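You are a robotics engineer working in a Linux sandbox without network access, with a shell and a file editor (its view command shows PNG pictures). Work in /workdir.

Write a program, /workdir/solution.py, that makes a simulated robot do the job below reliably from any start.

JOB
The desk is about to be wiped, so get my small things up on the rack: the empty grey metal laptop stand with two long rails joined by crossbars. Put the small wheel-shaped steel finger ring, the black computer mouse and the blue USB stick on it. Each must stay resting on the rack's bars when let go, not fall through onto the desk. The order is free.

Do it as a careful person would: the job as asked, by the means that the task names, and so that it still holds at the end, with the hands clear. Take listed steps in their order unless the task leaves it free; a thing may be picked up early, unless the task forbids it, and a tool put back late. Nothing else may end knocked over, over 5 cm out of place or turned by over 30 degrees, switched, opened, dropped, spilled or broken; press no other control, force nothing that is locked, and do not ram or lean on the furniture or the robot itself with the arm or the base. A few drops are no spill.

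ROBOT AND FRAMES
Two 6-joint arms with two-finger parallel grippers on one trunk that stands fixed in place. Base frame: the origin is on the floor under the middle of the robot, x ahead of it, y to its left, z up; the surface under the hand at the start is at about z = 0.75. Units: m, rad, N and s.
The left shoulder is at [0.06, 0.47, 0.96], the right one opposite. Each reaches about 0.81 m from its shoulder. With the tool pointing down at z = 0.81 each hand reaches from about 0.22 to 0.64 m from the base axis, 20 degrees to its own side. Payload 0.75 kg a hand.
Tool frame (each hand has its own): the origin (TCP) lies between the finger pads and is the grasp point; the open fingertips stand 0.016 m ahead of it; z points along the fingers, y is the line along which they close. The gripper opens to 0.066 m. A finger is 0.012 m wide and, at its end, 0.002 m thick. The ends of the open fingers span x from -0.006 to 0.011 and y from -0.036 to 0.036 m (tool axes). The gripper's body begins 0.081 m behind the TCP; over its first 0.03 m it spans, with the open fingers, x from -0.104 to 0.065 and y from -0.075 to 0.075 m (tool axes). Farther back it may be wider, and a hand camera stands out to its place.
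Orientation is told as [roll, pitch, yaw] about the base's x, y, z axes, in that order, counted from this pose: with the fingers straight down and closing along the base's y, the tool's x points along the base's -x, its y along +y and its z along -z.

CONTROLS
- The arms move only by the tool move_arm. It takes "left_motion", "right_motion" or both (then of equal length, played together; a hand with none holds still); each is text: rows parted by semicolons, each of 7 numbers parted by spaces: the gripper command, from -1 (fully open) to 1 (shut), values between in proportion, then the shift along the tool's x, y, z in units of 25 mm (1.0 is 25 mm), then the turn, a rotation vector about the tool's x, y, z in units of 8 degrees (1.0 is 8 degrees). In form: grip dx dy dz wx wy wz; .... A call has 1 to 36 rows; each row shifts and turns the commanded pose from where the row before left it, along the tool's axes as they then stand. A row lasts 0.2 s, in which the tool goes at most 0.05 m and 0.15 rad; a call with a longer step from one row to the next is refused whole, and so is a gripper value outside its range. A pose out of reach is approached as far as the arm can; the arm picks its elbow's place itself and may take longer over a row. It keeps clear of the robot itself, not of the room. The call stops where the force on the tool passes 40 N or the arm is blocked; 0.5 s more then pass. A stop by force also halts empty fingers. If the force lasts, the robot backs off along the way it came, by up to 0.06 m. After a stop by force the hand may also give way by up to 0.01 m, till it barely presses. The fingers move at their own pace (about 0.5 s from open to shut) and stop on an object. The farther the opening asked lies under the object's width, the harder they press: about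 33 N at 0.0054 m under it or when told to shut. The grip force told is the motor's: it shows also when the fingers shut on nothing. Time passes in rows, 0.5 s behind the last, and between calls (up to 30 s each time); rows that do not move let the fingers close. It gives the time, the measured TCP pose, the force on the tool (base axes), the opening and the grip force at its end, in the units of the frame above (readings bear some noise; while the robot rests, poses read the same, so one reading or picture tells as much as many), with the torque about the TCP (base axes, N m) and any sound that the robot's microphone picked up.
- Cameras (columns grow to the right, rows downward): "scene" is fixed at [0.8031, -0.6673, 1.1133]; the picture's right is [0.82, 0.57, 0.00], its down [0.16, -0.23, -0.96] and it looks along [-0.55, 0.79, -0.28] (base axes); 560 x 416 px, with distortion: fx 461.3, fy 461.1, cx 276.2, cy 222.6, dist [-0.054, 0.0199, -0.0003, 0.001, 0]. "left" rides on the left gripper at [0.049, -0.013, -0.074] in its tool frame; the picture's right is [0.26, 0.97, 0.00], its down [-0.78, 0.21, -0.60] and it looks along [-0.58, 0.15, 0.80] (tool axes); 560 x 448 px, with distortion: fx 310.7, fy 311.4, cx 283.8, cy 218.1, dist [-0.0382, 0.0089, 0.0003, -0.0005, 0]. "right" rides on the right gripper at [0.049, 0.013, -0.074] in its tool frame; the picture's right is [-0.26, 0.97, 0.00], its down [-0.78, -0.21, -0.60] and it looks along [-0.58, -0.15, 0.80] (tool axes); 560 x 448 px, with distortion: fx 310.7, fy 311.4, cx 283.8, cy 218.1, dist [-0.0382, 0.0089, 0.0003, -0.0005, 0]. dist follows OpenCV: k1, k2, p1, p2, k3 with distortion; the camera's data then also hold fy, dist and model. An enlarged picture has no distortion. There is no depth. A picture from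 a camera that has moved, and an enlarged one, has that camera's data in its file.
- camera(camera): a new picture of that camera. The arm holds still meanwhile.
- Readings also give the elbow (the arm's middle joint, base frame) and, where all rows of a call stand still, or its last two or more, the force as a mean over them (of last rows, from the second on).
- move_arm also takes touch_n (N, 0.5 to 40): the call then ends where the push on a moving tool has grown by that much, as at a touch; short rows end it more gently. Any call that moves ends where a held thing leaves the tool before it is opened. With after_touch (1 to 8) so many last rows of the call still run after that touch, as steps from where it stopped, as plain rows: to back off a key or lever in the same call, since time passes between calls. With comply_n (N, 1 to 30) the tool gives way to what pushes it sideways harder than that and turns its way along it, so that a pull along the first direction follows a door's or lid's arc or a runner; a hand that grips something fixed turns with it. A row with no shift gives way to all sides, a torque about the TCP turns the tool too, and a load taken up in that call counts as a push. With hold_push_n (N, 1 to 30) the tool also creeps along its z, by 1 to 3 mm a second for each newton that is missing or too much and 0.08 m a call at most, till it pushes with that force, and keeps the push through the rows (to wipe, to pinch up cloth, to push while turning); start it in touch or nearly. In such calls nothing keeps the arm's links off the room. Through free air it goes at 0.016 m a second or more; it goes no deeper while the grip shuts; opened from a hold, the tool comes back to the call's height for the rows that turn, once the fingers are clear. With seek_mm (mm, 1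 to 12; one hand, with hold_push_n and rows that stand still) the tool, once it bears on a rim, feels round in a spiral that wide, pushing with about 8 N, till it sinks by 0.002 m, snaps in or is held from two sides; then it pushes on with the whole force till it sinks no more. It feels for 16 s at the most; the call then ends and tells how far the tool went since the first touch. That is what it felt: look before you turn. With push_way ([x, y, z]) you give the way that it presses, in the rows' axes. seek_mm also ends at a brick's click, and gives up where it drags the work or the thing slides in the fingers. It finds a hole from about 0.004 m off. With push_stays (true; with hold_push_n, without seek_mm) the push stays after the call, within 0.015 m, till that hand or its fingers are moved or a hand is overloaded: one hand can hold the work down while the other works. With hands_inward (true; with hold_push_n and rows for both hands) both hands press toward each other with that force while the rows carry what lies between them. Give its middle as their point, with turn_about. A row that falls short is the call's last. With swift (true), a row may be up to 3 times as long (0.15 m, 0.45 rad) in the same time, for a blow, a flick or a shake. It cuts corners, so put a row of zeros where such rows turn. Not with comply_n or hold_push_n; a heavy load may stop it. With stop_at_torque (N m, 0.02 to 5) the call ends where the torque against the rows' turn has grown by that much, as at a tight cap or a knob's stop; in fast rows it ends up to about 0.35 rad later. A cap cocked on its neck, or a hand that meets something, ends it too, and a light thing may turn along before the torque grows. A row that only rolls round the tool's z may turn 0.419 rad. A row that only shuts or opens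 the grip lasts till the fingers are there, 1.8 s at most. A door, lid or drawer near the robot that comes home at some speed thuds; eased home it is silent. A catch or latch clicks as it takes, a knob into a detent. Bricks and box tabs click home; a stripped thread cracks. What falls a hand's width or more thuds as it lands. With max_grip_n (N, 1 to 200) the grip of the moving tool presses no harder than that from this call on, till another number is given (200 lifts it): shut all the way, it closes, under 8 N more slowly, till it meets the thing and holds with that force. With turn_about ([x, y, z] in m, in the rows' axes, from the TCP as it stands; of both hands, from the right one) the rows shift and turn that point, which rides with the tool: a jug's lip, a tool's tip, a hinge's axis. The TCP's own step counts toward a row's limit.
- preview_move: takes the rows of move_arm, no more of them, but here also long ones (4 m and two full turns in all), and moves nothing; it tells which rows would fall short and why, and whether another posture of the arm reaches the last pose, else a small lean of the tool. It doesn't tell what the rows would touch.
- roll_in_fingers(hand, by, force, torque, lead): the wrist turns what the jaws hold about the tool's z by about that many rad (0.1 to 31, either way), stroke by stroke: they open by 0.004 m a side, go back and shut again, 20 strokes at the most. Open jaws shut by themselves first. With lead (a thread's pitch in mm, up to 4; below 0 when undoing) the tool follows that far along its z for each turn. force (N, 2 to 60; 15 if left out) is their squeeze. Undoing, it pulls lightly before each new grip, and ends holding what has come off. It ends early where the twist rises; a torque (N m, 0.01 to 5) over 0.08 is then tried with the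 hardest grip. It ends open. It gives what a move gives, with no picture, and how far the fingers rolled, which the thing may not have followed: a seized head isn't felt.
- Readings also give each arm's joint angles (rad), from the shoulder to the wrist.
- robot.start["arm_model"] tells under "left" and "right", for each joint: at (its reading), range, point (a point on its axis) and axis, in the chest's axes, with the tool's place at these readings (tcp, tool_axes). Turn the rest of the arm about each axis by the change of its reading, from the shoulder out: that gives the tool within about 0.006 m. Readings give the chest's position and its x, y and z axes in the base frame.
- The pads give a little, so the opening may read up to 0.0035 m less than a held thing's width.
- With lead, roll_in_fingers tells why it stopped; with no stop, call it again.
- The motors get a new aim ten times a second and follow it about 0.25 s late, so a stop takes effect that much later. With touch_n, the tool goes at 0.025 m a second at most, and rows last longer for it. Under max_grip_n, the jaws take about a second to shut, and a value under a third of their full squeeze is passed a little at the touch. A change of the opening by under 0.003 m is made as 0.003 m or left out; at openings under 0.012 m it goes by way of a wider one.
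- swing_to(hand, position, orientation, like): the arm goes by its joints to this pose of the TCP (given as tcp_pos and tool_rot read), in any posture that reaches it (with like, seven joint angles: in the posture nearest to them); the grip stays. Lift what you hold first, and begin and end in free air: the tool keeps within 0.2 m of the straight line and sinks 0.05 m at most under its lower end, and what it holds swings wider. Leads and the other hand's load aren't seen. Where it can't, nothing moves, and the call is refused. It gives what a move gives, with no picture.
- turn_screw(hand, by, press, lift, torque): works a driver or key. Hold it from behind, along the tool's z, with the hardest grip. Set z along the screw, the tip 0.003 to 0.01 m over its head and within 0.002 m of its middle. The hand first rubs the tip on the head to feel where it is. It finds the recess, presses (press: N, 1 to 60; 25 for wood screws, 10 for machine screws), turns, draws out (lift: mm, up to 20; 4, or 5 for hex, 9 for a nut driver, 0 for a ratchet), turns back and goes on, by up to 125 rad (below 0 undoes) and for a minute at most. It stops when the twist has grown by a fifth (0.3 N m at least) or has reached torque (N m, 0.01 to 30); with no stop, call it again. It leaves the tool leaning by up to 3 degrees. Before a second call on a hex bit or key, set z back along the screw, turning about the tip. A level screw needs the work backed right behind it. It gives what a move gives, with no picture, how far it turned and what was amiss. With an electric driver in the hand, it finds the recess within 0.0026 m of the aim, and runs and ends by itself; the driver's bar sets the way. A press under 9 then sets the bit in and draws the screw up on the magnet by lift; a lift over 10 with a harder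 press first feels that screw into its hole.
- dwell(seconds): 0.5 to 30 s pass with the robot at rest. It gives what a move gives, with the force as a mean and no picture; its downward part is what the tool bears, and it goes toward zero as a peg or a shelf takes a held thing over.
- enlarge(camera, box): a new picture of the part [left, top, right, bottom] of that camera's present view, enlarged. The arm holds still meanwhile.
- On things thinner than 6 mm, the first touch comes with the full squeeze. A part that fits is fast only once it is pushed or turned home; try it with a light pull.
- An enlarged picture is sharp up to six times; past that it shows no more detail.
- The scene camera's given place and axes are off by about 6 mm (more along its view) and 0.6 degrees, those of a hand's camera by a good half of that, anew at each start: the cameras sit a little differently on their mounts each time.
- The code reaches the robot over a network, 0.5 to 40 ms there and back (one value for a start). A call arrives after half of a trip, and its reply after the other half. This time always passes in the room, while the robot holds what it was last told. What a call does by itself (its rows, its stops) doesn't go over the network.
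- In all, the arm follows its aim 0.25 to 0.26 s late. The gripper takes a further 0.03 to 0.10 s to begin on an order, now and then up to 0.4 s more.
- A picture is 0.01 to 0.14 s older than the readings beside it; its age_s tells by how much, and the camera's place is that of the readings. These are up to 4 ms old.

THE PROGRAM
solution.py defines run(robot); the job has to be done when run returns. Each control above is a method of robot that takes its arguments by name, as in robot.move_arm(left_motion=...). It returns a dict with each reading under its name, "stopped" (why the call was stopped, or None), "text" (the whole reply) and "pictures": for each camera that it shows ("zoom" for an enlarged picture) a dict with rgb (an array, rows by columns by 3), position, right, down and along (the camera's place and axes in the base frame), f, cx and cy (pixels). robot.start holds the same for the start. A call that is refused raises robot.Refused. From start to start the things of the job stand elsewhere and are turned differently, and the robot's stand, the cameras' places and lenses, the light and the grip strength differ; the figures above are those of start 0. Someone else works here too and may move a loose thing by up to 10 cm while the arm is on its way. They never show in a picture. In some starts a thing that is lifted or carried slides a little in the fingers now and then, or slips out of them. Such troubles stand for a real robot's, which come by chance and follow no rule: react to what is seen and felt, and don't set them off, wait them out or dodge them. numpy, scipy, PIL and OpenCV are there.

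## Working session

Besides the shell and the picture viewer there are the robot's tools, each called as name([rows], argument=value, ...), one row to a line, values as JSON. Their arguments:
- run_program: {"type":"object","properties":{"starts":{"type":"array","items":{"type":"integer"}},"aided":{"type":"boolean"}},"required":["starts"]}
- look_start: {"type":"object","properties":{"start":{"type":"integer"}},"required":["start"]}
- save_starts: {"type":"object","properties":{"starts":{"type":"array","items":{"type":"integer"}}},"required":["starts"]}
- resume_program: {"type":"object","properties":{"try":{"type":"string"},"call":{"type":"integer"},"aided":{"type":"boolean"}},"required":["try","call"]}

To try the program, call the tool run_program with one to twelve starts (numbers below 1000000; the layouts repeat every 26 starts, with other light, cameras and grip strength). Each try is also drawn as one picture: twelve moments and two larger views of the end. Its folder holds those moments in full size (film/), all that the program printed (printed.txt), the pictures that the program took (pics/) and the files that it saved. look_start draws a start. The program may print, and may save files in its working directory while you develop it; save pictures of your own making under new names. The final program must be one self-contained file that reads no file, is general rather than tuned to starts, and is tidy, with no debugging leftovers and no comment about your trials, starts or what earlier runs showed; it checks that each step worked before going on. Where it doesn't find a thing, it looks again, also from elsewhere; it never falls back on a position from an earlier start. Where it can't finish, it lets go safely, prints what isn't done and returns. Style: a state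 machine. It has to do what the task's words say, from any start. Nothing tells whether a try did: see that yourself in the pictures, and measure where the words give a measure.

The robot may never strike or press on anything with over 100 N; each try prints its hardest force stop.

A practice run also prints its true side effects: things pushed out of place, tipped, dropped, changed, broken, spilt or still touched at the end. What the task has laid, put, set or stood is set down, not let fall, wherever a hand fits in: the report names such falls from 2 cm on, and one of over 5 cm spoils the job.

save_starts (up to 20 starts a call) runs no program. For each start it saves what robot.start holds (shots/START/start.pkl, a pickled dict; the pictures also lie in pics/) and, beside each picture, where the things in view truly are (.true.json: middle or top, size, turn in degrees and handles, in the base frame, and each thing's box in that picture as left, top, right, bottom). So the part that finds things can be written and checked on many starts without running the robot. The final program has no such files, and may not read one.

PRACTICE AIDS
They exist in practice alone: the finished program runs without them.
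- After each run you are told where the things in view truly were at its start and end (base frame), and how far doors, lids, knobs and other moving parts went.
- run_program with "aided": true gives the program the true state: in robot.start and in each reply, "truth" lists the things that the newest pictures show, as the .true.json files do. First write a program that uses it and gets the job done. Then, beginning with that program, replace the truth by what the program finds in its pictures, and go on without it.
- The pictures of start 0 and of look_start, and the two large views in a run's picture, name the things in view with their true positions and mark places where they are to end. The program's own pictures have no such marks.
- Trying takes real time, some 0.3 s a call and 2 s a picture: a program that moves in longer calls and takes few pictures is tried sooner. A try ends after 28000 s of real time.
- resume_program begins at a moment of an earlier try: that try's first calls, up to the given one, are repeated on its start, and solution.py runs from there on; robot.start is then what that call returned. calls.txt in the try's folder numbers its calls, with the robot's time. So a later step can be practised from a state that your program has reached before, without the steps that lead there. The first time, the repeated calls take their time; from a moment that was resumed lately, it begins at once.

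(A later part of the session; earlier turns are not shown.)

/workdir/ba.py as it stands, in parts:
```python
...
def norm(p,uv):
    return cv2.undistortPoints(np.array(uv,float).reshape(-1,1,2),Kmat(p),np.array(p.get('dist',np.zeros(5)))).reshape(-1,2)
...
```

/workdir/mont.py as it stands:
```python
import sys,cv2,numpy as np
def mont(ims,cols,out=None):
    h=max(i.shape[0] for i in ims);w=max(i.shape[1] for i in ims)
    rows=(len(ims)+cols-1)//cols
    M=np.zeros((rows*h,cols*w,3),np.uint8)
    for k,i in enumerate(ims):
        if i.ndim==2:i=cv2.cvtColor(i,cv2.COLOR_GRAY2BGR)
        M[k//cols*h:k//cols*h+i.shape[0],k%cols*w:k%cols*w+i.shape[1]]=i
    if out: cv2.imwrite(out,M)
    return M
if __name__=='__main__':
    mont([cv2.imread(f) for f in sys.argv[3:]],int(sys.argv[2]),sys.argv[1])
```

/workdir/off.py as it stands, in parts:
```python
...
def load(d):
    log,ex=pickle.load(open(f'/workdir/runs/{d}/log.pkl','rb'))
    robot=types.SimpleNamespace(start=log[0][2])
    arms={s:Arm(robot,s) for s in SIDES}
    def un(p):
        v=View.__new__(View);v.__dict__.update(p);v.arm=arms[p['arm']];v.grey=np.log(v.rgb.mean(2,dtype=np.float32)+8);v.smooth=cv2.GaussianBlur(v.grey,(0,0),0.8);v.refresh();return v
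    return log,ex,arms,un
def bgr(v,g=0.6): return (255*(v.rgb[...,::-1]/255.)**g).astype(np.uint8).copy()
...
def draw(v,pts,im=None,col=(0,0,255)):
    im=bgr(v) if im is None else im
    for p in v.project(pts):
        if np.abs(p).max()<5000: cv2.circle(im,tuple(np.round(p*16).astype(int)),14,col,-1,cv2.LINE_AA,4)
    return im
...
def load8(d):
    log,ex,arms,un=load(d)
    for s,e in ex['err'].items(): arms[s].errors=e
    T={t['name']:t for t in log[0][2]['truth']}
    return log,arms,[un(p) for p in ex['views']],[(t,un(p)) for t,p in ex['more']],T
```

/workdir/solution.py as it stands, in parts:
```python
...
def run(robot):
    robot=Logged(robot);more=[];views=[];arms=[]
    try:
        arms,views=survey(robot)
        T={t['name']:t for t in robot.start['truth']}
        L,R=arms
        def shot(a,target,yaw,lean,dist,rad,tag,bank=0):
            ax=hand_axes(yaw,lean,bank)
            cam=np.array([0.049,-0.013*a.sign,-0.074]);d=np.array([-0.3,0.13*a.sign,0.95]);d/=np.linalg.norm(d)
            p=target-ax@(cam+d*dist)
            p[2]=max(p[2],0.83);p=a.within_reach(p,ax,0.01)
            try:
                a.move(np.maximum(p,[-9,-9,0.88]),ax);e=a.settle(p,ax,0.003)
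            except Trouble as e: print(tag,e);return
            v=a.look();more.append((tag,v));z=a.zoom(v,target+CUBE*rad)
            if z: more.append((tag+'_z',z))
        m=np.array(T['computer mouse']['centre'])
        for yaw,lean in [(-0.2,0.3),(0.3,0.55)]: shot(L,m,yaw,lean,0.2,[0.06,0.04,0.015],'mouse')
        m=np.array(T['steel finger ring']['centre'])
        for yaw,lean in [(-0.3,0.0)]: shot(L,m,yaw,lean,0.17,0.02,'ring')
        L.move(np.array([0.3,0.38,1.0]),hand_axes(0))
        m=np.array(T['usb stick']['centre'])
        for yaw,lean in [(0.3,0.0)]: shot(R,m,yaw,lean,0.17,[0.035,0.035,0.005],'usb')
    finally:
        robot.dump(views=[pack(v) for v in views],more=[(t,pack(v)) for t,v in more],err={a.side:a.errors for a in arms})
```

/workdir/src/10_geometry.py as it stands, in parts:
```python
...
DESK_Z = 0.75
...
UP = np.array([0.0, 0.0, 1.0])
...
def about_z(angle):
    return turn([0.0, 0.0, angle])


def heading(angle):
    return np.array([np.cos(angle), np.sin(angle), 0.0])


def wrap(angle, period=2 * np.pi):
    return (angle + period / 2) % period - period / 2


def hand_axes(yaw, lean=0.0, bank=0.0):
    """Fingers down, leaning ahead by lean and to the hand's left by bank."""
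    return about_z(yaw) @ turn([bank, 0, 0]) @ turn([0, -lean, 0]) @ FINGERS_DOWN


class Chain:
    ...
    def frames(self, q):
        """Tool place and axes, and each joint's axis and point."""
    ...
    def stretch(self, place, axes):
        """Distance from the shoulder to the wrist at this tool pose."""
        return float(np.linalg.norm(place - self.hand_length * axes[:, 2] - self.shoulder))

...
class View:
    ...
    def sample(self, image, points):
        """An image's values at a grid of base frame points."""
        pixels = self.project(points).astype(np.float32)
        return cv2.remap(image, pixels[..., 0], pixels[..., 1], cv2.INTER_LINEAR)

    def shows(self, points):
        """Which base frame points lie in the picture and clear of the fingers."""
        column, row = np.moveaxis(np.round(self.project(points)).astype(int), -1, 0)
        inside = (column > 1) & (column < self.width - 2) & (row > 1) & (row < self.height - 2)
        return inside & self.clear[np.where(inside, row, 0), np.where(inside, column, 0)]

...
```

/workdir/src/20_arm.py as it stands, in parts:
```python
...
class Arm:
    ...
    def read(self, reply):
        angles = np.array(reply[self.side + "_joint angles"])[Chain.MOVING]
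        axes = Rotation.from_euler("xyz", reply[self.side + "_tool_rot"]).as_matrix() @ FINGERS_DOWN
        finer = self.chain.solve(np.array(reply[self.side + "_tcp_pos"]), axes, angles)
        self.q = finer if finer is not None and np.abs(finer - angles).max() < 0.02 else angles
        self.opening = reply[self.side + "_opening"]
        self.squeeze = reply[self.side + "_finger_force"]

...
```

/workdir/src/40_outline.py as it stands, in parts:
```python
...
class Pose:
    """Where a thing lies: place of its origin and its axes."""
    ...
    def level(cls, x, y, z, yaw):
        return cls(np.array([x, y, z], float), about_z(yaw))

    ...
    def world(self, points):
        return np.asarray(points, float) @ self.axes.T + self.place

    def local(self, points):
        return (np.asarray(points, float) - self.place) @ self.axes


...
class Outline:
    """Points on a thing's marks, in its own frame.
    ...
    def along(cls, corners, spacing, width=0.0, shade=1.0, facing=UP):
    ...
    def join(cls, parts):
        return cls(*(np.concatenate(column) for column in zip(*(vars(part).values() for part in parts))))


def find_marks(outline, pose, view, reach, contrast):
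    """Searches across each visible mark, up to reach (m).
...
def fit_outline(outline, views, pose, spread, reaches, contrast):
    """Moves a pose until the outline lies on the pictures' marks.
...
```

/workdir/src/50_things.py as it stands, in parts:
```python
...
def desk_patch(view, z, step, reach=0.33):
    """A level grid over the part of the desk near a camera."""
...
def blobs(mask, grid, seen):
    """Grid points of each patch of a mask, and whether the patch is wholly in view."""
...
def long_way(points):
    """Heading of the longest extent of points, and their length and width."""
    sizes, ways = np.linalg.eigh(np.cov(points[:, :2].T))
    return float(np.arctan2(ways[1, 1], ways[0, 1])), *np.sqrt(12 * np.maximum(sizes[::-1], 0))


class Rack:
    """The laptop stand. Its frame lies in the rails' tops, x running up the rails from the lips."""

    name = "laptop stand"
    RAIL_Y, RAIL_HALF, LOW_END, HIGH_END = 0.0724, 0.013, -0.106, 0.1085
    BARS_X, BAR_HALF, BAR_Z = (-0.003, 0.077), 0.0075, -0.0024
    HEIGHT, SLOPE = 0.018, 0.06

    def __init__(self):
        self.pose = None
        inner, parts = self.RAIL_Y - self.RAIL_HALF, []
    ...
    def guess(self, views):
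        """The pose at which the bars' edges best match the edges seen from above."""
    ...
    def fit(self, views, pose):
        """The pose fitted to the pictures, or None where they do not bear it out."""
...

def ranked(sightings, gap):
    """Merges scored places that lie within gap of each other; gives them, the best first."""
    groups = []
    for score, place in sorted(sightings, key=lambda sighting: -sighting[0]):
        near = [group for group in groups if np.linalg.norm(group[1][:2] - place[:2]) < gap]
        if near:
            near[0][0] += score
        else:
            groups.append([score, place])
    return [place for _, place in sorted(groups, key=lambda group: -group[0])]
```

```bash
cd /workdir; python - <<'EOF'
s=open('src/50_things.py').read()
i=s.index("def ranked(")
ranked=s[i:]
s=s[:i]
s=s.replace("class Rack:",ranked+"\n\nclass Rack:")
s+='''class Stick:
    """The USB stick. Its frame lies in the middle of its underside, x toward the plug."""

    name = "USB stick"
    LENGTH, BODY, WIDTH, HEIGHT = 0.058, 0.045, 0.018, 0.009

    def sighting(self, view, grid):
        """Poses of blue patches of the body's size on a grid at half the stick's height."""
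        red, green, blue = np.moveaxis(view.sample(view.rgb, grid).astype(float), -1, 0)
        cell = np.linalg.norm(grid[0, 1] - grid[0, 0])
        mask = ndimage.binary_fill_holes((blue - red > 0.22 * blue + 6) & (blue - green > 0.08 * blue))
        for points, whole in blobs(mask, grid, view.shows(grid)):
            if not whole or len(points) * cell ** 2 < 0.5 * self.BODY * self.WIDTH:
                continue
            yaw, length, width = long_way(points)
            self.debug.append((length, width))
            if 0.85 < length / self.BODY < 1.25 and 0.8 < width / self.WIDTH < 1.55:
                middle = points.mean(0)
                beyond = np.linspace(0.004, 0.01, 5)[:, None] + length / 2
                shine = view.sample(view.smooth, middle + np.array([beyond, -beyond]) * heading(yaw)).mean(1)
                yaw += np.pi * (shine[1] > shine[0])
                yield Pose.level(*middle + (self.LENGTH - self.BODY) / 2 * heading(yaw) - self.HEIGHT / 2 * UP, yaw)

    def guesses(self, views, z=DESK_Z):
        self.debug = []
        return [pose for view in views for pose in self.sighting(view, desk_patch(view, z + self.HEIGHT / 2, 0.0007))]


class Mouse:
    """The mouse. Its frame lies in the middle of its underside, x toward the buttons."""

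    name = "mouse"
    SIDE_BUTTONS = np.array([[8.9, 26.3, 22.9], [24.4, 26.2, 19.0]]) / 1000
    LOGO = np.array([
        [-43.6, -44.9, -46.7, -46.3, -44.0, -41.0, -39.0, -36.9, -34.4, -32.4, -32.4, -33.9, -35.2],
        [-3.8, -1.7, 0.8, 4.1, 5.7, 5.4, 5.4, 5.7, 5.4, 3.4, 1.0, -1.2, -2.9],
        [31.9, 31.1, 30.2, 30.5, 31.4, 32.9, 34.0, 34.8, 35.6, 36.7, 37.1, 36.5, 36.1]]).T / 1000
    SEAM = np.array([
        [4.7] * 7,
        [-22.8, -17.2, -9.4, -0.4, 8.4, 15.4, 21.5],
        [29.3, 33.9, 36.4, 33.9, 36.6, 34.7, 31.1]]).T / 1000
    GAPS = (np.array([[8, 3.6, 35.1], [19, 3.6, 32.0]]) / 1000,
            np.array([[42, 3.6, 22.3], [50, 3.6, 18.5], [57, 3.6, 14.4]]) / 1000)

    def __init__(self):
        parts = [Outline.along(self.LOGO, 0.001, 0.0006, 1, (-0.5, 0, 0.87)),
                 Outline.along(self.SEAM, 0.002, 0.001, -1, (0.1, 0, 0.99))]
        for side in (-1, 1):
            parts += [Outline.along(gap * [1, side, 1], 0.002, 0.0007, -1, (0, -0.99 * side, 0.14)) for gap in self.GAPS]
        self.outline = Outline.join(parts)

    def cyan(self, view, grid):
        red, green, blue = np.moveaxis(view.sample(view.rgb, grid).astype(float), -1, 0)
        return (np.minimum(green, blue) - red > 0.2 * green + 3) & (np.abs(blue - green) < 0.2 * green)

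    def guesses(self, views, z=DESK_Z + 0.003):
        """Poses that would put the side buttons on a cyan streak."""
        found = []
        for view in views:
            grid = desk_patch(view, z + self.SIDE_BUTTONS[:, 2].mean(), 0.0007)
            mask = ndimage.binary_closing(self.cyan(view, grid), iterations=3)
            for points, whole in blobs(mask, grid, view.shows(grid)):
                if len(points) > 40:
                    found.append((view, points.mean(0), whole, len(points), *long_way(points)))
        return found
'''
open('src/50_things.py','w').write(s)
EOF
cat > t.py <<'EOF'
from off import *
for d in (2,7,9,21):
    log,arms,views,more,T=load8(f'008_start{d}')
    r=Rack();g=r.fit(views,r.guess(views));off=(g.place-T['laptop stand']['centre'])*[1,1,0]
    S=Stick();t=time.time();G=S.guesses(views+[v for t_,v in more]);tr=T['usb stick']
    print(d,'usb',round(time.time()-t,1),tr['yaw'],[(((p.place-off-tr['centre'])[:2]*1000).round(1).tolist(),round(np.degrees(p.yaw))) for p in G],(np.array(S.debug)*1000).round().tolist())
    M=Mouse();tr=T['computer mouse'];P=Pose.level(*(tr['centre']+off)[:2],0.753,np.radians(tr['yaw']+90))
    allv=views+[v for t_,v in more]
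    for v,c,w,n,y,l,wd in M.guesses(allv): print('   ',allv.index(v),(P.local(c)*1000).round(1),w,n,round(np.degrees(wrap(y-P.yaw,np.pi))),round(l*1000),round(wd*1000))
EOF
python t.py
```

```text
2 usb 4.9 87.0 [([0.4, 0.4], 87), ([2.1, -0.3], 88), ([1.2, 0.8], 87), ([1.4, 0.7], 87), ([1.6, 1.4], 87), ([1.7, 1.6], 87)] [[47.0, 22.0], [48.0, 23.0], [46.0, 22.0], [46.0, 21.0], [46.0, 21.0], [45.0, 20.0]]
    1 [ 76.3 -70.2  20.9] True 60 79 8 4
    2 [18.1 26.  21. ] True 580 7 36 8
    3 [28.7 26.5 20.9] False 162 19 13 6
    4 [17.8 25.1 21. ] True 363 0 33 6
    5 [17.4 25.5 21. ] True 434 2 34 6
    9 [ 76.3 -73.6  20.9] True 81 -86 8 5
    9 [27.9 25.  20.9] True 148 -2 14 5
    9 [ 8.9 25.7 20.9] True 139 -7 13 5
    20 [26.3 25.1 20.9] True 116 0 15 4
    20 [ 8.9 25.6 20.9] True 120 -3 14 4
    21 [26.6 25.  20.9] True 96 0 15 3
    21 [ 9.1 25.5 20.9] True 93 -3 14 3
    22 [18.3 25.7 21. ] True 344 3 36 5
    23 [ 36.5 -70.4  20.9] True 63 71 8 4
    23 [27.7 26.1 20.9] True 141 3 16 4
    23 [ 15.8 -70.3  20.9] True 56 73 8 4
    23 [ 9.1 25.  20.9] True 150 1 16 5
    24 [20.2 26.1 21. ] True 469 2 42 6
7 usb 4.9 -89.0 [([2.8, 2.7], -90), ([1.2, 0.0], -88), ([1.6, 1.4], -89), ([2.0, 1.6], -89), ([2.4, -0.1], -89), ([2.3, -0.2], -89)] [[46.0, 21.0], [49.0, 22.0], [46.0, 22.0], [46.0, 21.0], [45.0, 21.0], [45.0, 20.0]]
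    2 [19.9 27.1 21. ] True 269 -4 23 6
    4 [19.2 26.5 21. ] True 424 3 27 7
    5 [19.5 26.5 21. ] True 346 2 25 7
    9 [-44.2 124.8  20.9] True 57 -66 6 5
    9 [17.8 26.8 21. ] False 579 7 26 11
    12 [16.  28.3 20.9] True 72 -8 9 4
    12 [28.  26.3 20.9] True 58 -7 8 4
    20 [19.  26.8 21. ] True 259 0 25 5
    21 [19.7 26.9 21. ] True 213 0 25 4
    22 [21.7 27.2 20.9] True 168 -6 21 4
    23 [20.8 27.4 20.9] True 133 -6 24 3
9 usb 4.1 78.0 [([0.5, 1.1], 79), ([-1.0, -1.4], 78), ([-0.6, -0.1], 78), ([-0.4, 0.6], 78), ([-0.0, 0.9], 78), ([-0.0, -0.1], 78), ([0.1, 0.1], 78)] [[45.0, 20.0], [48.0, 22.0], [47.0, 22.0], [45.0, 20.0], [44.0, 19.0], [45.0, 20.0], [44.0, 19.0]]
    2 [23.6 28.2 21. ] False 259 2 26 6
    5 [17.4 27.8 21. ] True 277 -4 31 5
    8 [29.4 26.6 20.9] True 41 -11 6 4
    8 [11.  28.9 20.9] True 44 -29 6 4
    9 [28.5 26.1 20.9] True 102 -7 10 5
    9 [10.4 29.  20.9] True 44 -28 5 4
    12 [18.5 30.4 21. ] True 592 6 36 8
    15 [17.7 30.6 21. ] True 734 12 35 10
    20 [26.7 27.4 20.9] True 119 -5 15 4
    20 [ 9.8 28.3 20.9] True 111 -5 13 4
    21 [26.7 27.2 20.9] True 92 -2 15 3
    21 [ 9.5 28.1 20.9] True 89 -3 15 3
    22 [19.4 28.9 21. ] True 315 3 36 5
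    23 [28.1 29.1 20.9] True 141 3 16 4
    23 [ 9.8 28.2 20.9] True 136 1 16 4
    24 [40.3 30.7 20.9] True 156 9 12 7
21 usb 3.7 29.0 [([0.9, -1.1], 30), ([0.3, -1.4], 29), ([1.2, -1.0], 29), ([1.4, -0.2], 30), ([2.0, -0.2], 29), ([2.2, 0.1], 29)] [[45.0, 22.0], [45.0, 19.0], [46.0, 21.0], [46.0, 21.0], [46.0, 19.0], [45.0, 19.0]]
    2 [17.4 29.5 20.9] False 54 -18 6 4
    4 [-25.4  67.8  20.9] True 45 -43 7 4
    4 [19.6 27.2 21. ] True 286 -2 25 5
    5 [-60.8  62.9  20.9] True 112 83 9 6
    5 [21.8 27.8 21. ] True 221 -4 22 5
    20 [19.5 27.7 20.9] True 135 -5 23 3
    21 [19.9 27.8 20.9] True 133 -5 25 3
    22 [ 0.  81.4 20.9] True 45 67 10 4
    22 [23.1 87.9 20.9] True 66 63 10 5
    22 [46.4 91.6 20.9] True 92 45 12 5
    24 [-62.8  85.2  20.9] True 59 10 7 5
    24 [-58.3  63.6  20.9] True 44 -88 11 6
    24 [-9.2 70.9 20.9] True 69 -8 11 7
```

```bash
cd /workdir; python - <<'EOF'
s=open('src/50_things.py').read()
i=s.index("    def cyan(self")
s=s[:i]+'''    def guesses(self, views, z=DESK_Z + 0.003):
        """Poses that would put the side buttons on a cyan streak, the longest streaks first."""
        found, buttons = [], self.SIDE_BUTTONS.mean(0)
        for view in views:
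            grid = desk_patch(view, z + buttons[2], 0.0007)
            red, green, blue = np.moveaxis(view.sample(view.rgb, grid).astype(float), -1, 0)
            cyan = (np.minimum(green, blue) - red > 0.2 * green + 3) & (np.abs(blue - green) < 0.2 * green)
            for points, _ in blobs(ndimage.binary_dilation(cyan, iterations=5), grid, view.shows(grid)):
                points = points[view.sample(cyan_image, points)] if False else points
                yaw, length, width = long_way(points)
                if 0.025 < length < 0.05 and width < 0.019:
                    found += [(length - width, Pose(points.mean(0) - about_z(way) @ buttons, about_z(way)))
                              for way in (yaw, yaw + np.pi)]
        return [pose for _, pose in sorted(found, key=lambda item: -item[0])]
'''
s=s.replace("                points = points[view.sample(cyan_image, points)] if False else points\n","")
s=s.replace("""        for side in (-1, 1):
            parts +=""","""        for button in self.SIDE_BUTTONS:
            parts.append(Outline.along(button + np.outer([-1, 1], [0.005, 0, -0.0012]), 0.001, 0.003, 1, (0, 0.6, 0.8)))
        for side in (-1, 1):
            parts +=""")
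open('src/50_things.py','w').write(s)
EOF
cat > t.py <<'EOF'
from off import *
ims=[]
for d in (2,7,9,21):
    log,arms,views,more,T=load8(f'008_start{d}')
    r=Rack();g=r.fit(views,r.guess(views));off=(g.place-T['laptop stand']['centre'])*[1,1,0]
    M=Mouse();tr=T['computer mouse'];P=Pose.level(*(tr['centre']+off)[:2],0.753,np.radians(tr['yaw']+90))
    f=lambda p:((P.local(p.place)*1000).round(1).tolist(),round(np.degrees(wrap(p.yaw-P.yaw)),1))
    G=M.guesses(views);print(d,[f(p) for p in G if abs(wrap(p.yaw-P.yaw))<1.57])
    for tag,v in more:
        if tag=='mouse_z':
            best=(0,P)
            for g in M.guesses([v])[:2] or G[:2]:
                p,s,n=fit_outline(M.outline,[v],g,[.01,.01,.0001,1e-4,1e-4,.2],(0.006,0.004,0.002,0.001),0.04)
                print('   ',f(g),'->',f(p),round(s,2),n)
                if s>best[0]:best=s,p
            i=find_marks(M.outline,best[1],v,0.001,0.04)[0]
            ims.append(draw(v,best[1].world(M.outline.points[i])))
mont(ims,4,'v/a.png')
EOF
python t.py
```

```text
2 [([0.6, -0.1, 0.0], np.float64(-2.7)), ([5.1, -2.2, 0.0], np.float64(7.7)), ([2.0, -1.6, 0.0], np.float64(2.8)), ([1.1, -1.1, 0.0], np.float64(0.0))]
    ([0.3, -0.5, 0.0], np.float64(-1.8)) -> ([2.3, -1.1, -0.0], np.float64(0.2)) 0.9 77
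    ([35.2, 50.9, 0.0], np.float64(178.2)) -> ([34.3, 49.9, 0.0], np.float64(174.8)) 0.5 50
    ([3.2, -1.6, 0.0], np.float64(3.3)) -> ([2.7, -0.5, -0.0], np.float64(0.3)) 0.79 58
    ([33.4, 52.7, 0.0], np.float64(-176.7)) -> ([34.6, 54.3, -0.0], np.float64(-171.7)) 0.68 40
7 [([3.6, -0.4, 0.0], np.float64(2.6)), ([3.5, -0.3, 0.0], np.float64(1.8)), ([1.6, 2.0, 0.0], np.float64(-3.3)), ([0.8, 4.4, 0.0], np.float64(-9.5)), ([5.0, -2.0, 0.0], np.float64(10.2))]
    ([36.2, 53.0, 0.0], np.float64(179.3)) -> ([36.0, 55.2, -0.0], np.float64(-173.7)) 0.38 32
    ([2.3, 0.9, 0.0], np.float64(-0.7)) -> ([2.4, 0.8, -0.0], np.float64(-0.1)) 0.88 91
    ([39.0, 52.0, 0.0], np.float64(174.5)) -> ([42.5, 49.3, 0.0], np.float64(167.8)) 0.35 48
    ([0.8, 3.0, 0.0], np.float64(-5.5)) -> ([2.1, 1.1, 0.0], np.float64(0.4)) 0.92 77
9 [([4.8, 2.5, 0.0], np.float64(6.3)), ([-1.2, 3.0, 0.0], np.float64(-4.9)), ([7.3, 1.3, 0.0], np.float64(13.0)), ([11.5, -0.7, 0.0], np.float64(8.3))]
    ([-0.2, 2.4, 0.0], np.float64(-3.3)) -> ([2.3, 1.4, -0.0], np.float64(0.2)) 0.77 44
    ([36.1, 52.9, 0.0], np.float64(176.7)) -> ([34.8, 52.7, 0.0], np.float64(175.6)) 0.5 52
    ([3.4, 1.7, 0.0], np.float64(2.6)) -> ([3.0, 2.8, -0.0], np.float64(0.3)) 0.67 58
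    ([34.3, 55.7, 0.0], np.float64(-177.4)) -> ([32.6, 57.2, 0.0], np.float64(-170.3)) 0.64 39
21 [([1.4, 2.1, 0.0], np.float64(-3.6)), ([2.7, 3.2, 0.0], np.float64(-4.8))]
    ([38.1, 52.5, 0.0], np.float64(174.8)) -> ([36.1, 51.6, 0.0], np.float64(172.0)) 0.59 58
    ([0.2, 3.2, 0.0], np.float64(-5.2)) -> ([1.9, 1.5, 0.0], np.float64(0.2)) 0.9 77
    ([37.9, 52.4, 0.0], np.float64(176.4)) -> ([32.6, 51.1, -0.0], np.float64(168.6)) 0.31 49
    ([1.4, 2.1, 0.0], np.float64(-3.6)) -> ([2.0, 2.0, 0.0], np.float64(0.1)) 0.86 71
```

View /workdir/v/a.png

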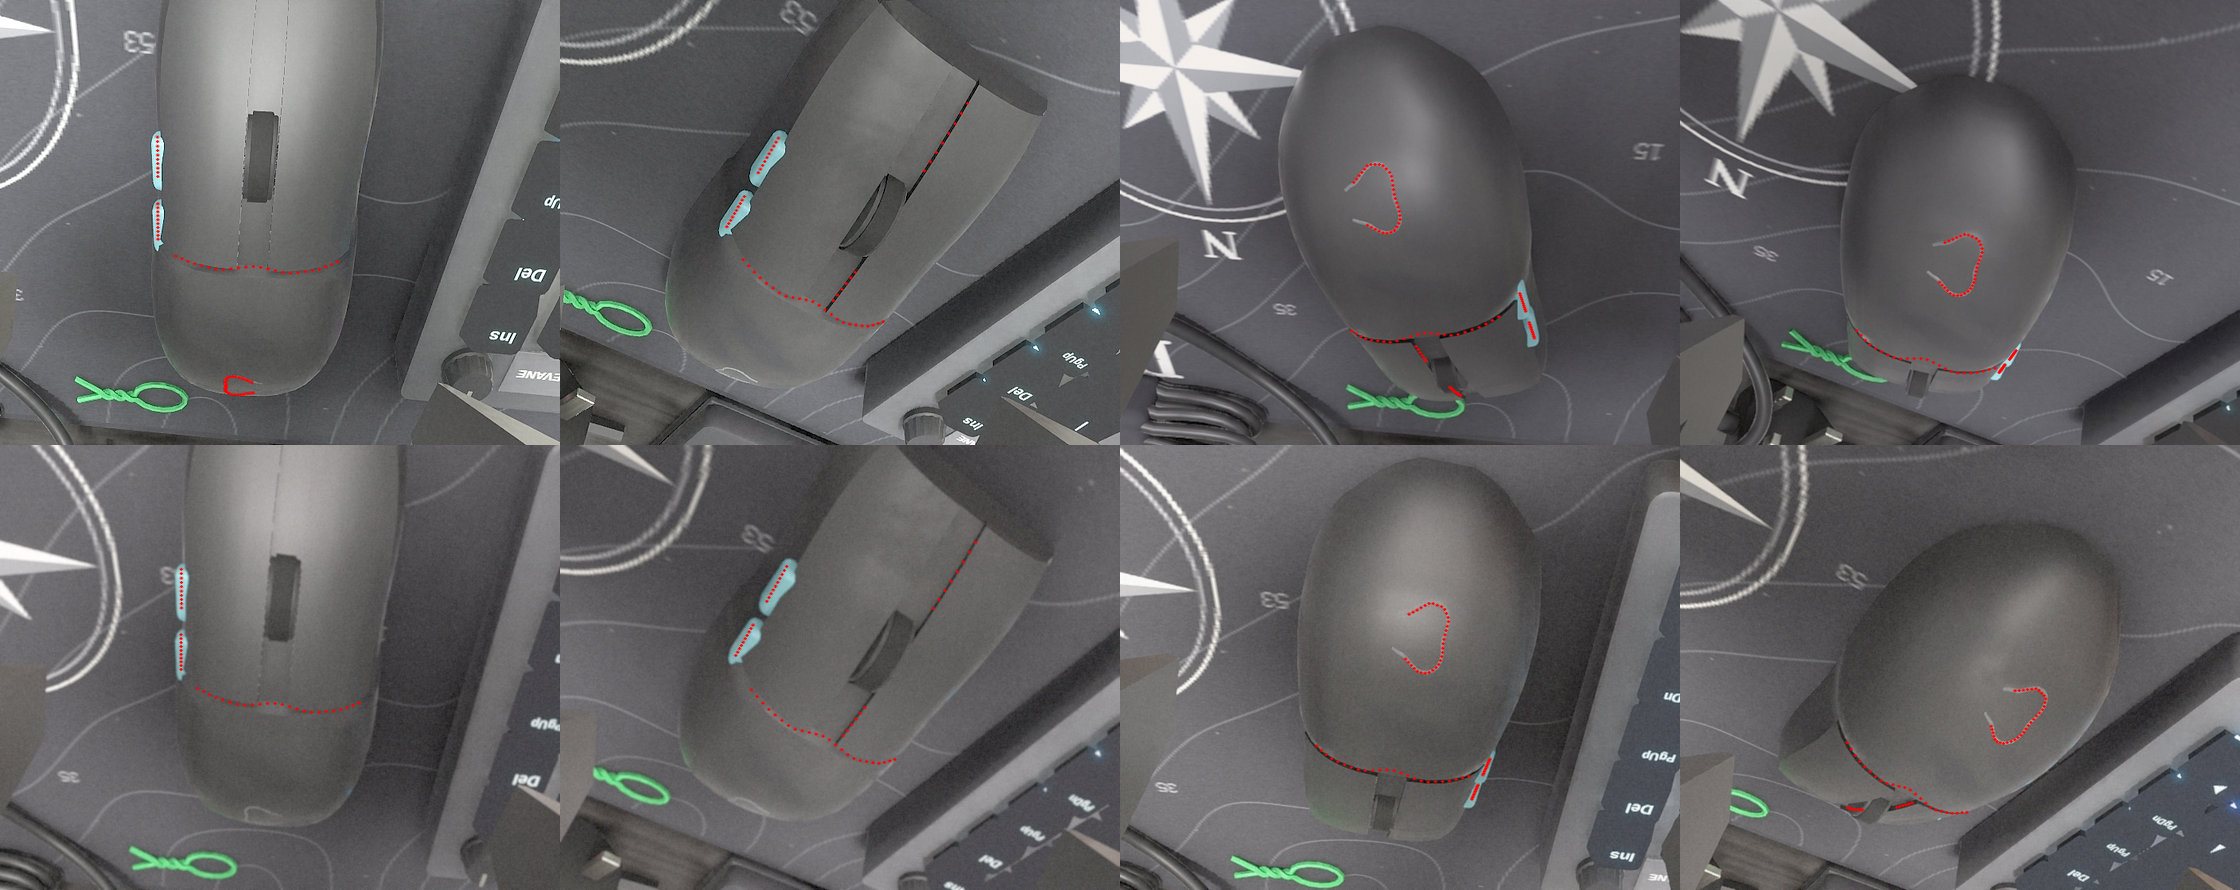

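```bash
cd /workdir; cat > t.py <<'EOF'
from off import *
import json
log,arms,views,more,T=load8('008_start7');a=arms['left'];a.errors=np.zeros(12);c=a.chain
print(c.hand_length,c.limits.T,c.points,c.tcp)
for e in (0.2,0.3,0.4,0.5,0.6,0.7):
    q=c.zero.copy();q[2]=e;f=c.frames(q);print(e,round(np.linalg.norm(f[3][4]-c.shoulder),4),round(c.stretch(f[0],f[1]),4),end=' | ')
print()
for s in range(26):
    Tr={}
    for f in glob.glob(f'shots/{s}/pics/*.true.json'):
        j=json.load(open(f));j=j if isinstance(j,list) else j.get('things',j)
        for t in j: Tr[t['name']]=t
    if 'computer mouse' not in Tr: print(s,'-');continue
    m=Tr['computer mouse'];h=np.radians(m['yaw']+90);p=np.array(m['centre'])-0.015*heading(h);p[2]=0.758
    y=wrap(h,np.pi);out=[]
    for ms in (0.585,0.595,0.605):
      for b in (0,-5,-10):
        for l in range(0,70):
            ax=hand_axes(y,np.radians(l),np.radians(b))
            if c.stretch(p-0.016*ax[:,2],ax)<ms:break
        out.append(l)
    if out[0]>0:print(s,m['centre'],round(np.degrees(h)),out)
EOF
python t.py
```

```text
0.19971725013127933 [[-3.0543 -1.8151  0.0349 -3.0543 -1.8326 -3.0543]
 [ 3.0543  1.2217  3.1067  3.0543  2.1991  3.0543]] [[0.0599 0.4699 0.9118]
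 [0.0599 0.4699 0.9599]
 [0.1597 0.3798 1.2346]
 [0.3039 0.2496 1.1871]
 [0.376  0.1845 1.1634]
 [0.3749 0.1854 1.0587]] [0.374  0.1862 0.9637]
0.2 0.6058 0.6058 | 0.3 0.605 0.6049 | 0.4 0.6027 0.6026 | 0.5 0.5989 0.5988 | 0.6 0.5935 0.5934 | 0.7 0.5867 0.5866 | 
0 [0.631, 0.199, 0.772] 17 [14, 9, 4, 10, 5, 1, 7, 2, 0]
1 [0.681, 0.249, 0.772] 17 [23, 18, 14, 19, 14, 11, 15, 11, 7]
2 [0.68, 0.282, 0.772] 182 [23, 21, 19, 20, 18, 16, 17, 15, 13]
3 [0.631, 0.199, 0.772] 17 [14, 9, 4, 10, 5, 1, 7, 2, 0]
4 [0.631, 0.149, 0.772] 17 [26, 20, 14, 22, 15, 9, 17, 11, 5]
5 [0.631, 0.199, 0.772] 17 [14, 9, 4, 10, 5, 1, 7, 2, 0]
6 [0.617, 0.233, 0.772] 179 [10, 8, 7, 8, 6, 4, 5, 3, 1]
7 [0.681, 0.149, 0.772] 17 [53, 43, 35, 44, 36, 29, 37, 30, 24]
8 [0.681, 0.249, 0.772] 17 [23, 18, 14, 19, 14, 11, 15, 11, 7]
9 [0.657, 0.129, 0.772] 178 [39, 36, 33, 35, 32, 29, 31, 28, 25]
10 [0.631, 0.199, 0.772] 17 [14, 9, 4, 10, 5, 1, 7, 2, 0]
11 [0.631, 0.099, 0.772] 17 [51, 38, 29, 41, 31, 22, 33, 25, 17]
12 [0.631, 0.199, 0.772] 17 [14, 9, 4, 10, 5, 1, 7, 2, 0]
13 [0.631, 0.099, 0.772] 17 [51, 38, 29, 41, 31, 22, 33, 25, 17]
14 [0.631, 0.099, 0.772] 17 [51, 38, 29, 41, 31, 22, 33, 25, 17]
15 [0.631, 0.099, 0.772] 17 [51, 38, 29, 41, 31, 22, 33, 25, 17]
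16 [0.681, 0.249, 0.772] 17 [23, 18, 14, 19, 14, 11, 15, 11, 7]
17 [0.631, 0.199, 0.772] 17 [14, 9, 4, 10, 5, 1, 7, 2, 0]
18 [0.681, 0.249, 0.772] 17 [23, 18, 14, 19, 14, 11, 15, 11, 7]
20 [0.681, 0.199, 0.772] 17 [33, 27, 22, 28, 23, 18, 24, 19, 14]
21 [0.706, 0.185, 0.772] -6 [32, 30, 29, 29, 27, 25, 26, 24, 22]
22 [0.681, 0.199, 0.772] 17 [33, 27, 22, 28, 23, 18, 24, 19, 14]
23 [0.681, 0.199, 0.772] 17 [33, 27, 22, 28, 23, 18, 24, 19, 14]
24 [0.613, 0.228, 0.772] 177 [10, 8, 6, 7, 5, 4, 4, 2, 1]
25 [0.631, 0.249, 0.772] 17 [6, 2, 0, 2, 0, 0, 0, 0, 0]
```

```bash
cd /workdir; cat > t.py <<'EOF'
from off import *
ims=[]
for d in (2,7,9,21):
    log,arms,views,more,T=load8(f'008_start{d}')
    r=Rack();g=r.fit(views,r.guess(views));off=(g.place-T['laptop stand']['centre'])*[1,1,0]
    M=Mouse();tr=T['computer mouse'];P=Pose.level(*(tr['centre']+off)[:2],0.753,np.radians(tr['yaw']+90))
    f=lambda p:((P.local(p.place)*1000).round(1).tolist(),float(round(np.degrees(wrap(p.yaw-P.yaw)),1)))
    G=M.guesses(views);print(d)
    near=[v for v in views if np.linalg.norm(v.place-P.place)<0.42]
    Z=[v for t,v in more if t=='mouse_z']
    for g in G[:4]:
        p,s,n=fit_outline(M.outline,near,g,[.01,.01,.0001,1e-4,1e-4,.2],(0.006,0.004,0.002),0.04)
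        p2,s2,n2=fit_outline(M.outline,Z,g,[.01,.01,.004,.02,.02,.2],(0.006,0.004,0.002,0.001),0.04)
        print('   ',f(g),'->',f(p),round(s,2),n,'| zooms',f(p2),round(p2.tilt,3),round(s2,2),n2)
    # wheel
    p=max((fit_outline(M.outline,Z,g,[.01,.01,.0001,1e-4,1e-4,.2],(0.006,0.004,0.002,0.001),0.04) for g in G[:4]),key=lambda a:a[1])[0]
    if d in(2,9):
      for v in Z:
        im=bgr(v)
        for sy in(-3,3):
          draw(v,p.world(np.array([[x,sy,z] for x,z in[(20,33.5),(24,34.5),(28,34),(32,32.7),(36,30.3),(40,26.5)]])/1000),im)
        draw(v,p.world(np.array([[x,sy,3] for x in (-25,-15,-5) for sy in(-31,31)])/1000),im,(0,255,255))
        ims.append(im)
mont(ims,4,'v/a.png')
EOF
python t.py
```

```text
2
    ([0.6, -0.1, 0.0], -2.7) -> ([1.4, -1.2, -0.0], 0.5) 0.84 182 | zooms ([1.5, -1.0, -0.9], 0.3) 0.001 0.85 135
    ([36.3, 50.8, 0.0], 177.3) -> ([36.6, 50.8, 0.0], 179.9) 0.32 155 | zooms ([36.6, 51.8, 0.1], -178.8) 0.003 0.38 92
    ([5.1, -2.2, 0.0], 7.7) -> ([1.2, -4.1, 0.0], 7.5) 0.51 168 | zooms ([1.5, -1.0, -0.9], 0.3) 0.001 0.85 135
    ([31.1, 54.2, 0.0], -172.3) -> ([29.8, 53.1, -0.0], -173.1) 0.57 154 | zooms ([32.6, 53.1, -1.4], -174.1) 0.001 0.43 91
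7
    ([34.4, 53.5, 0.0], -177.4) -> ([31.8, 54.4, -0.0], -173.6) 0.25 182 | zooms ([39.0, 53.1, -2.5], -177.6) 0.001 0.29 92
    ([3.6, -0.4, 0.0], 2.6) -> ([3.0, 0.4, -0.0], 0.0) 0.86 182 | zooms ([2.4, 1.0, 0.1], 0.1) 0.005 0.9 168
    ([35.1, 53.2, 0.0], -178.2) -> ([32.2, 54.4, 0.0], -173.6) 0.25 182 | zooms ([38.7, 53.0, -2.6], -177.7) 0.0 0.29 92
    ([3.5, -0.3, 0.0], 1.8) -> ([3.0, 0.4, -0.0], 0.0) 0.86 182 | zooms ([2.4, 1.0, 0.1], 0.1) 0.005 0.9 168
9
    ([4.8, 2.5, 0.0], 6.3) -> ([1.3, 1.6, -0.0], 0.1) 0.72 194 | zooms ([0.4, 1.9, -2.3], -0.2) 0.003 0.73 102
    ([32.1, 58.3, 0.0], -173.7) -> ([35.9, 56.5, -0.0], -172.7) 0.28 211 | zooms ([29.6, 56.0, -2.6], -171.4) 0.002 0.37 93
    ([-1.2, 3.0, 0.0], -4.9) -> ([1.2, 1.6, -0.0], 0.1) 0.73 194 | zooms ([0.3, 2.0, -2.4], -0.3) 0.002 0.72 102
    ([36.4, 52.5, 0.0], 175.1) -> ([34.5, 53.2, -0.0], 176.5) 0.27 187 | zooms ([38.0, 52.0, 2.9], 175.7) 0.004 0.41 95
21
    ([37.9, 52.4, 0.0], 176.4) -> ([40.7, 51.4, -0.0], 172.7) 0.34 149 | zooms ([32.7, 51.3, 2.1], 172.2) 0.005 0.42 105
    ([1.4, 2.1, 0.0], -3.6) -> ([2.6, 0.9, 0.0], 0.0) 0.65 154 | zooms ([1.1, 1.3, 0.9], 0.1) 0.003 0.89 148
    ([40.2, 52.7, 0.0], 175.2) -> ([40.8, 51.4, -0.0], 172.7) 0.34 149 | zooms ([32.4, 51.3, 2.3], 172.3) 0.005 0.43 105
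    ([2.7, 3.2, 0.0], -4.8) -> ([2.6, 0.9, 0.0], -0.0) 0.65 154 | zooms ([1.1, 1.3, 0.9], 0.1) 0.003 0.88 148
```

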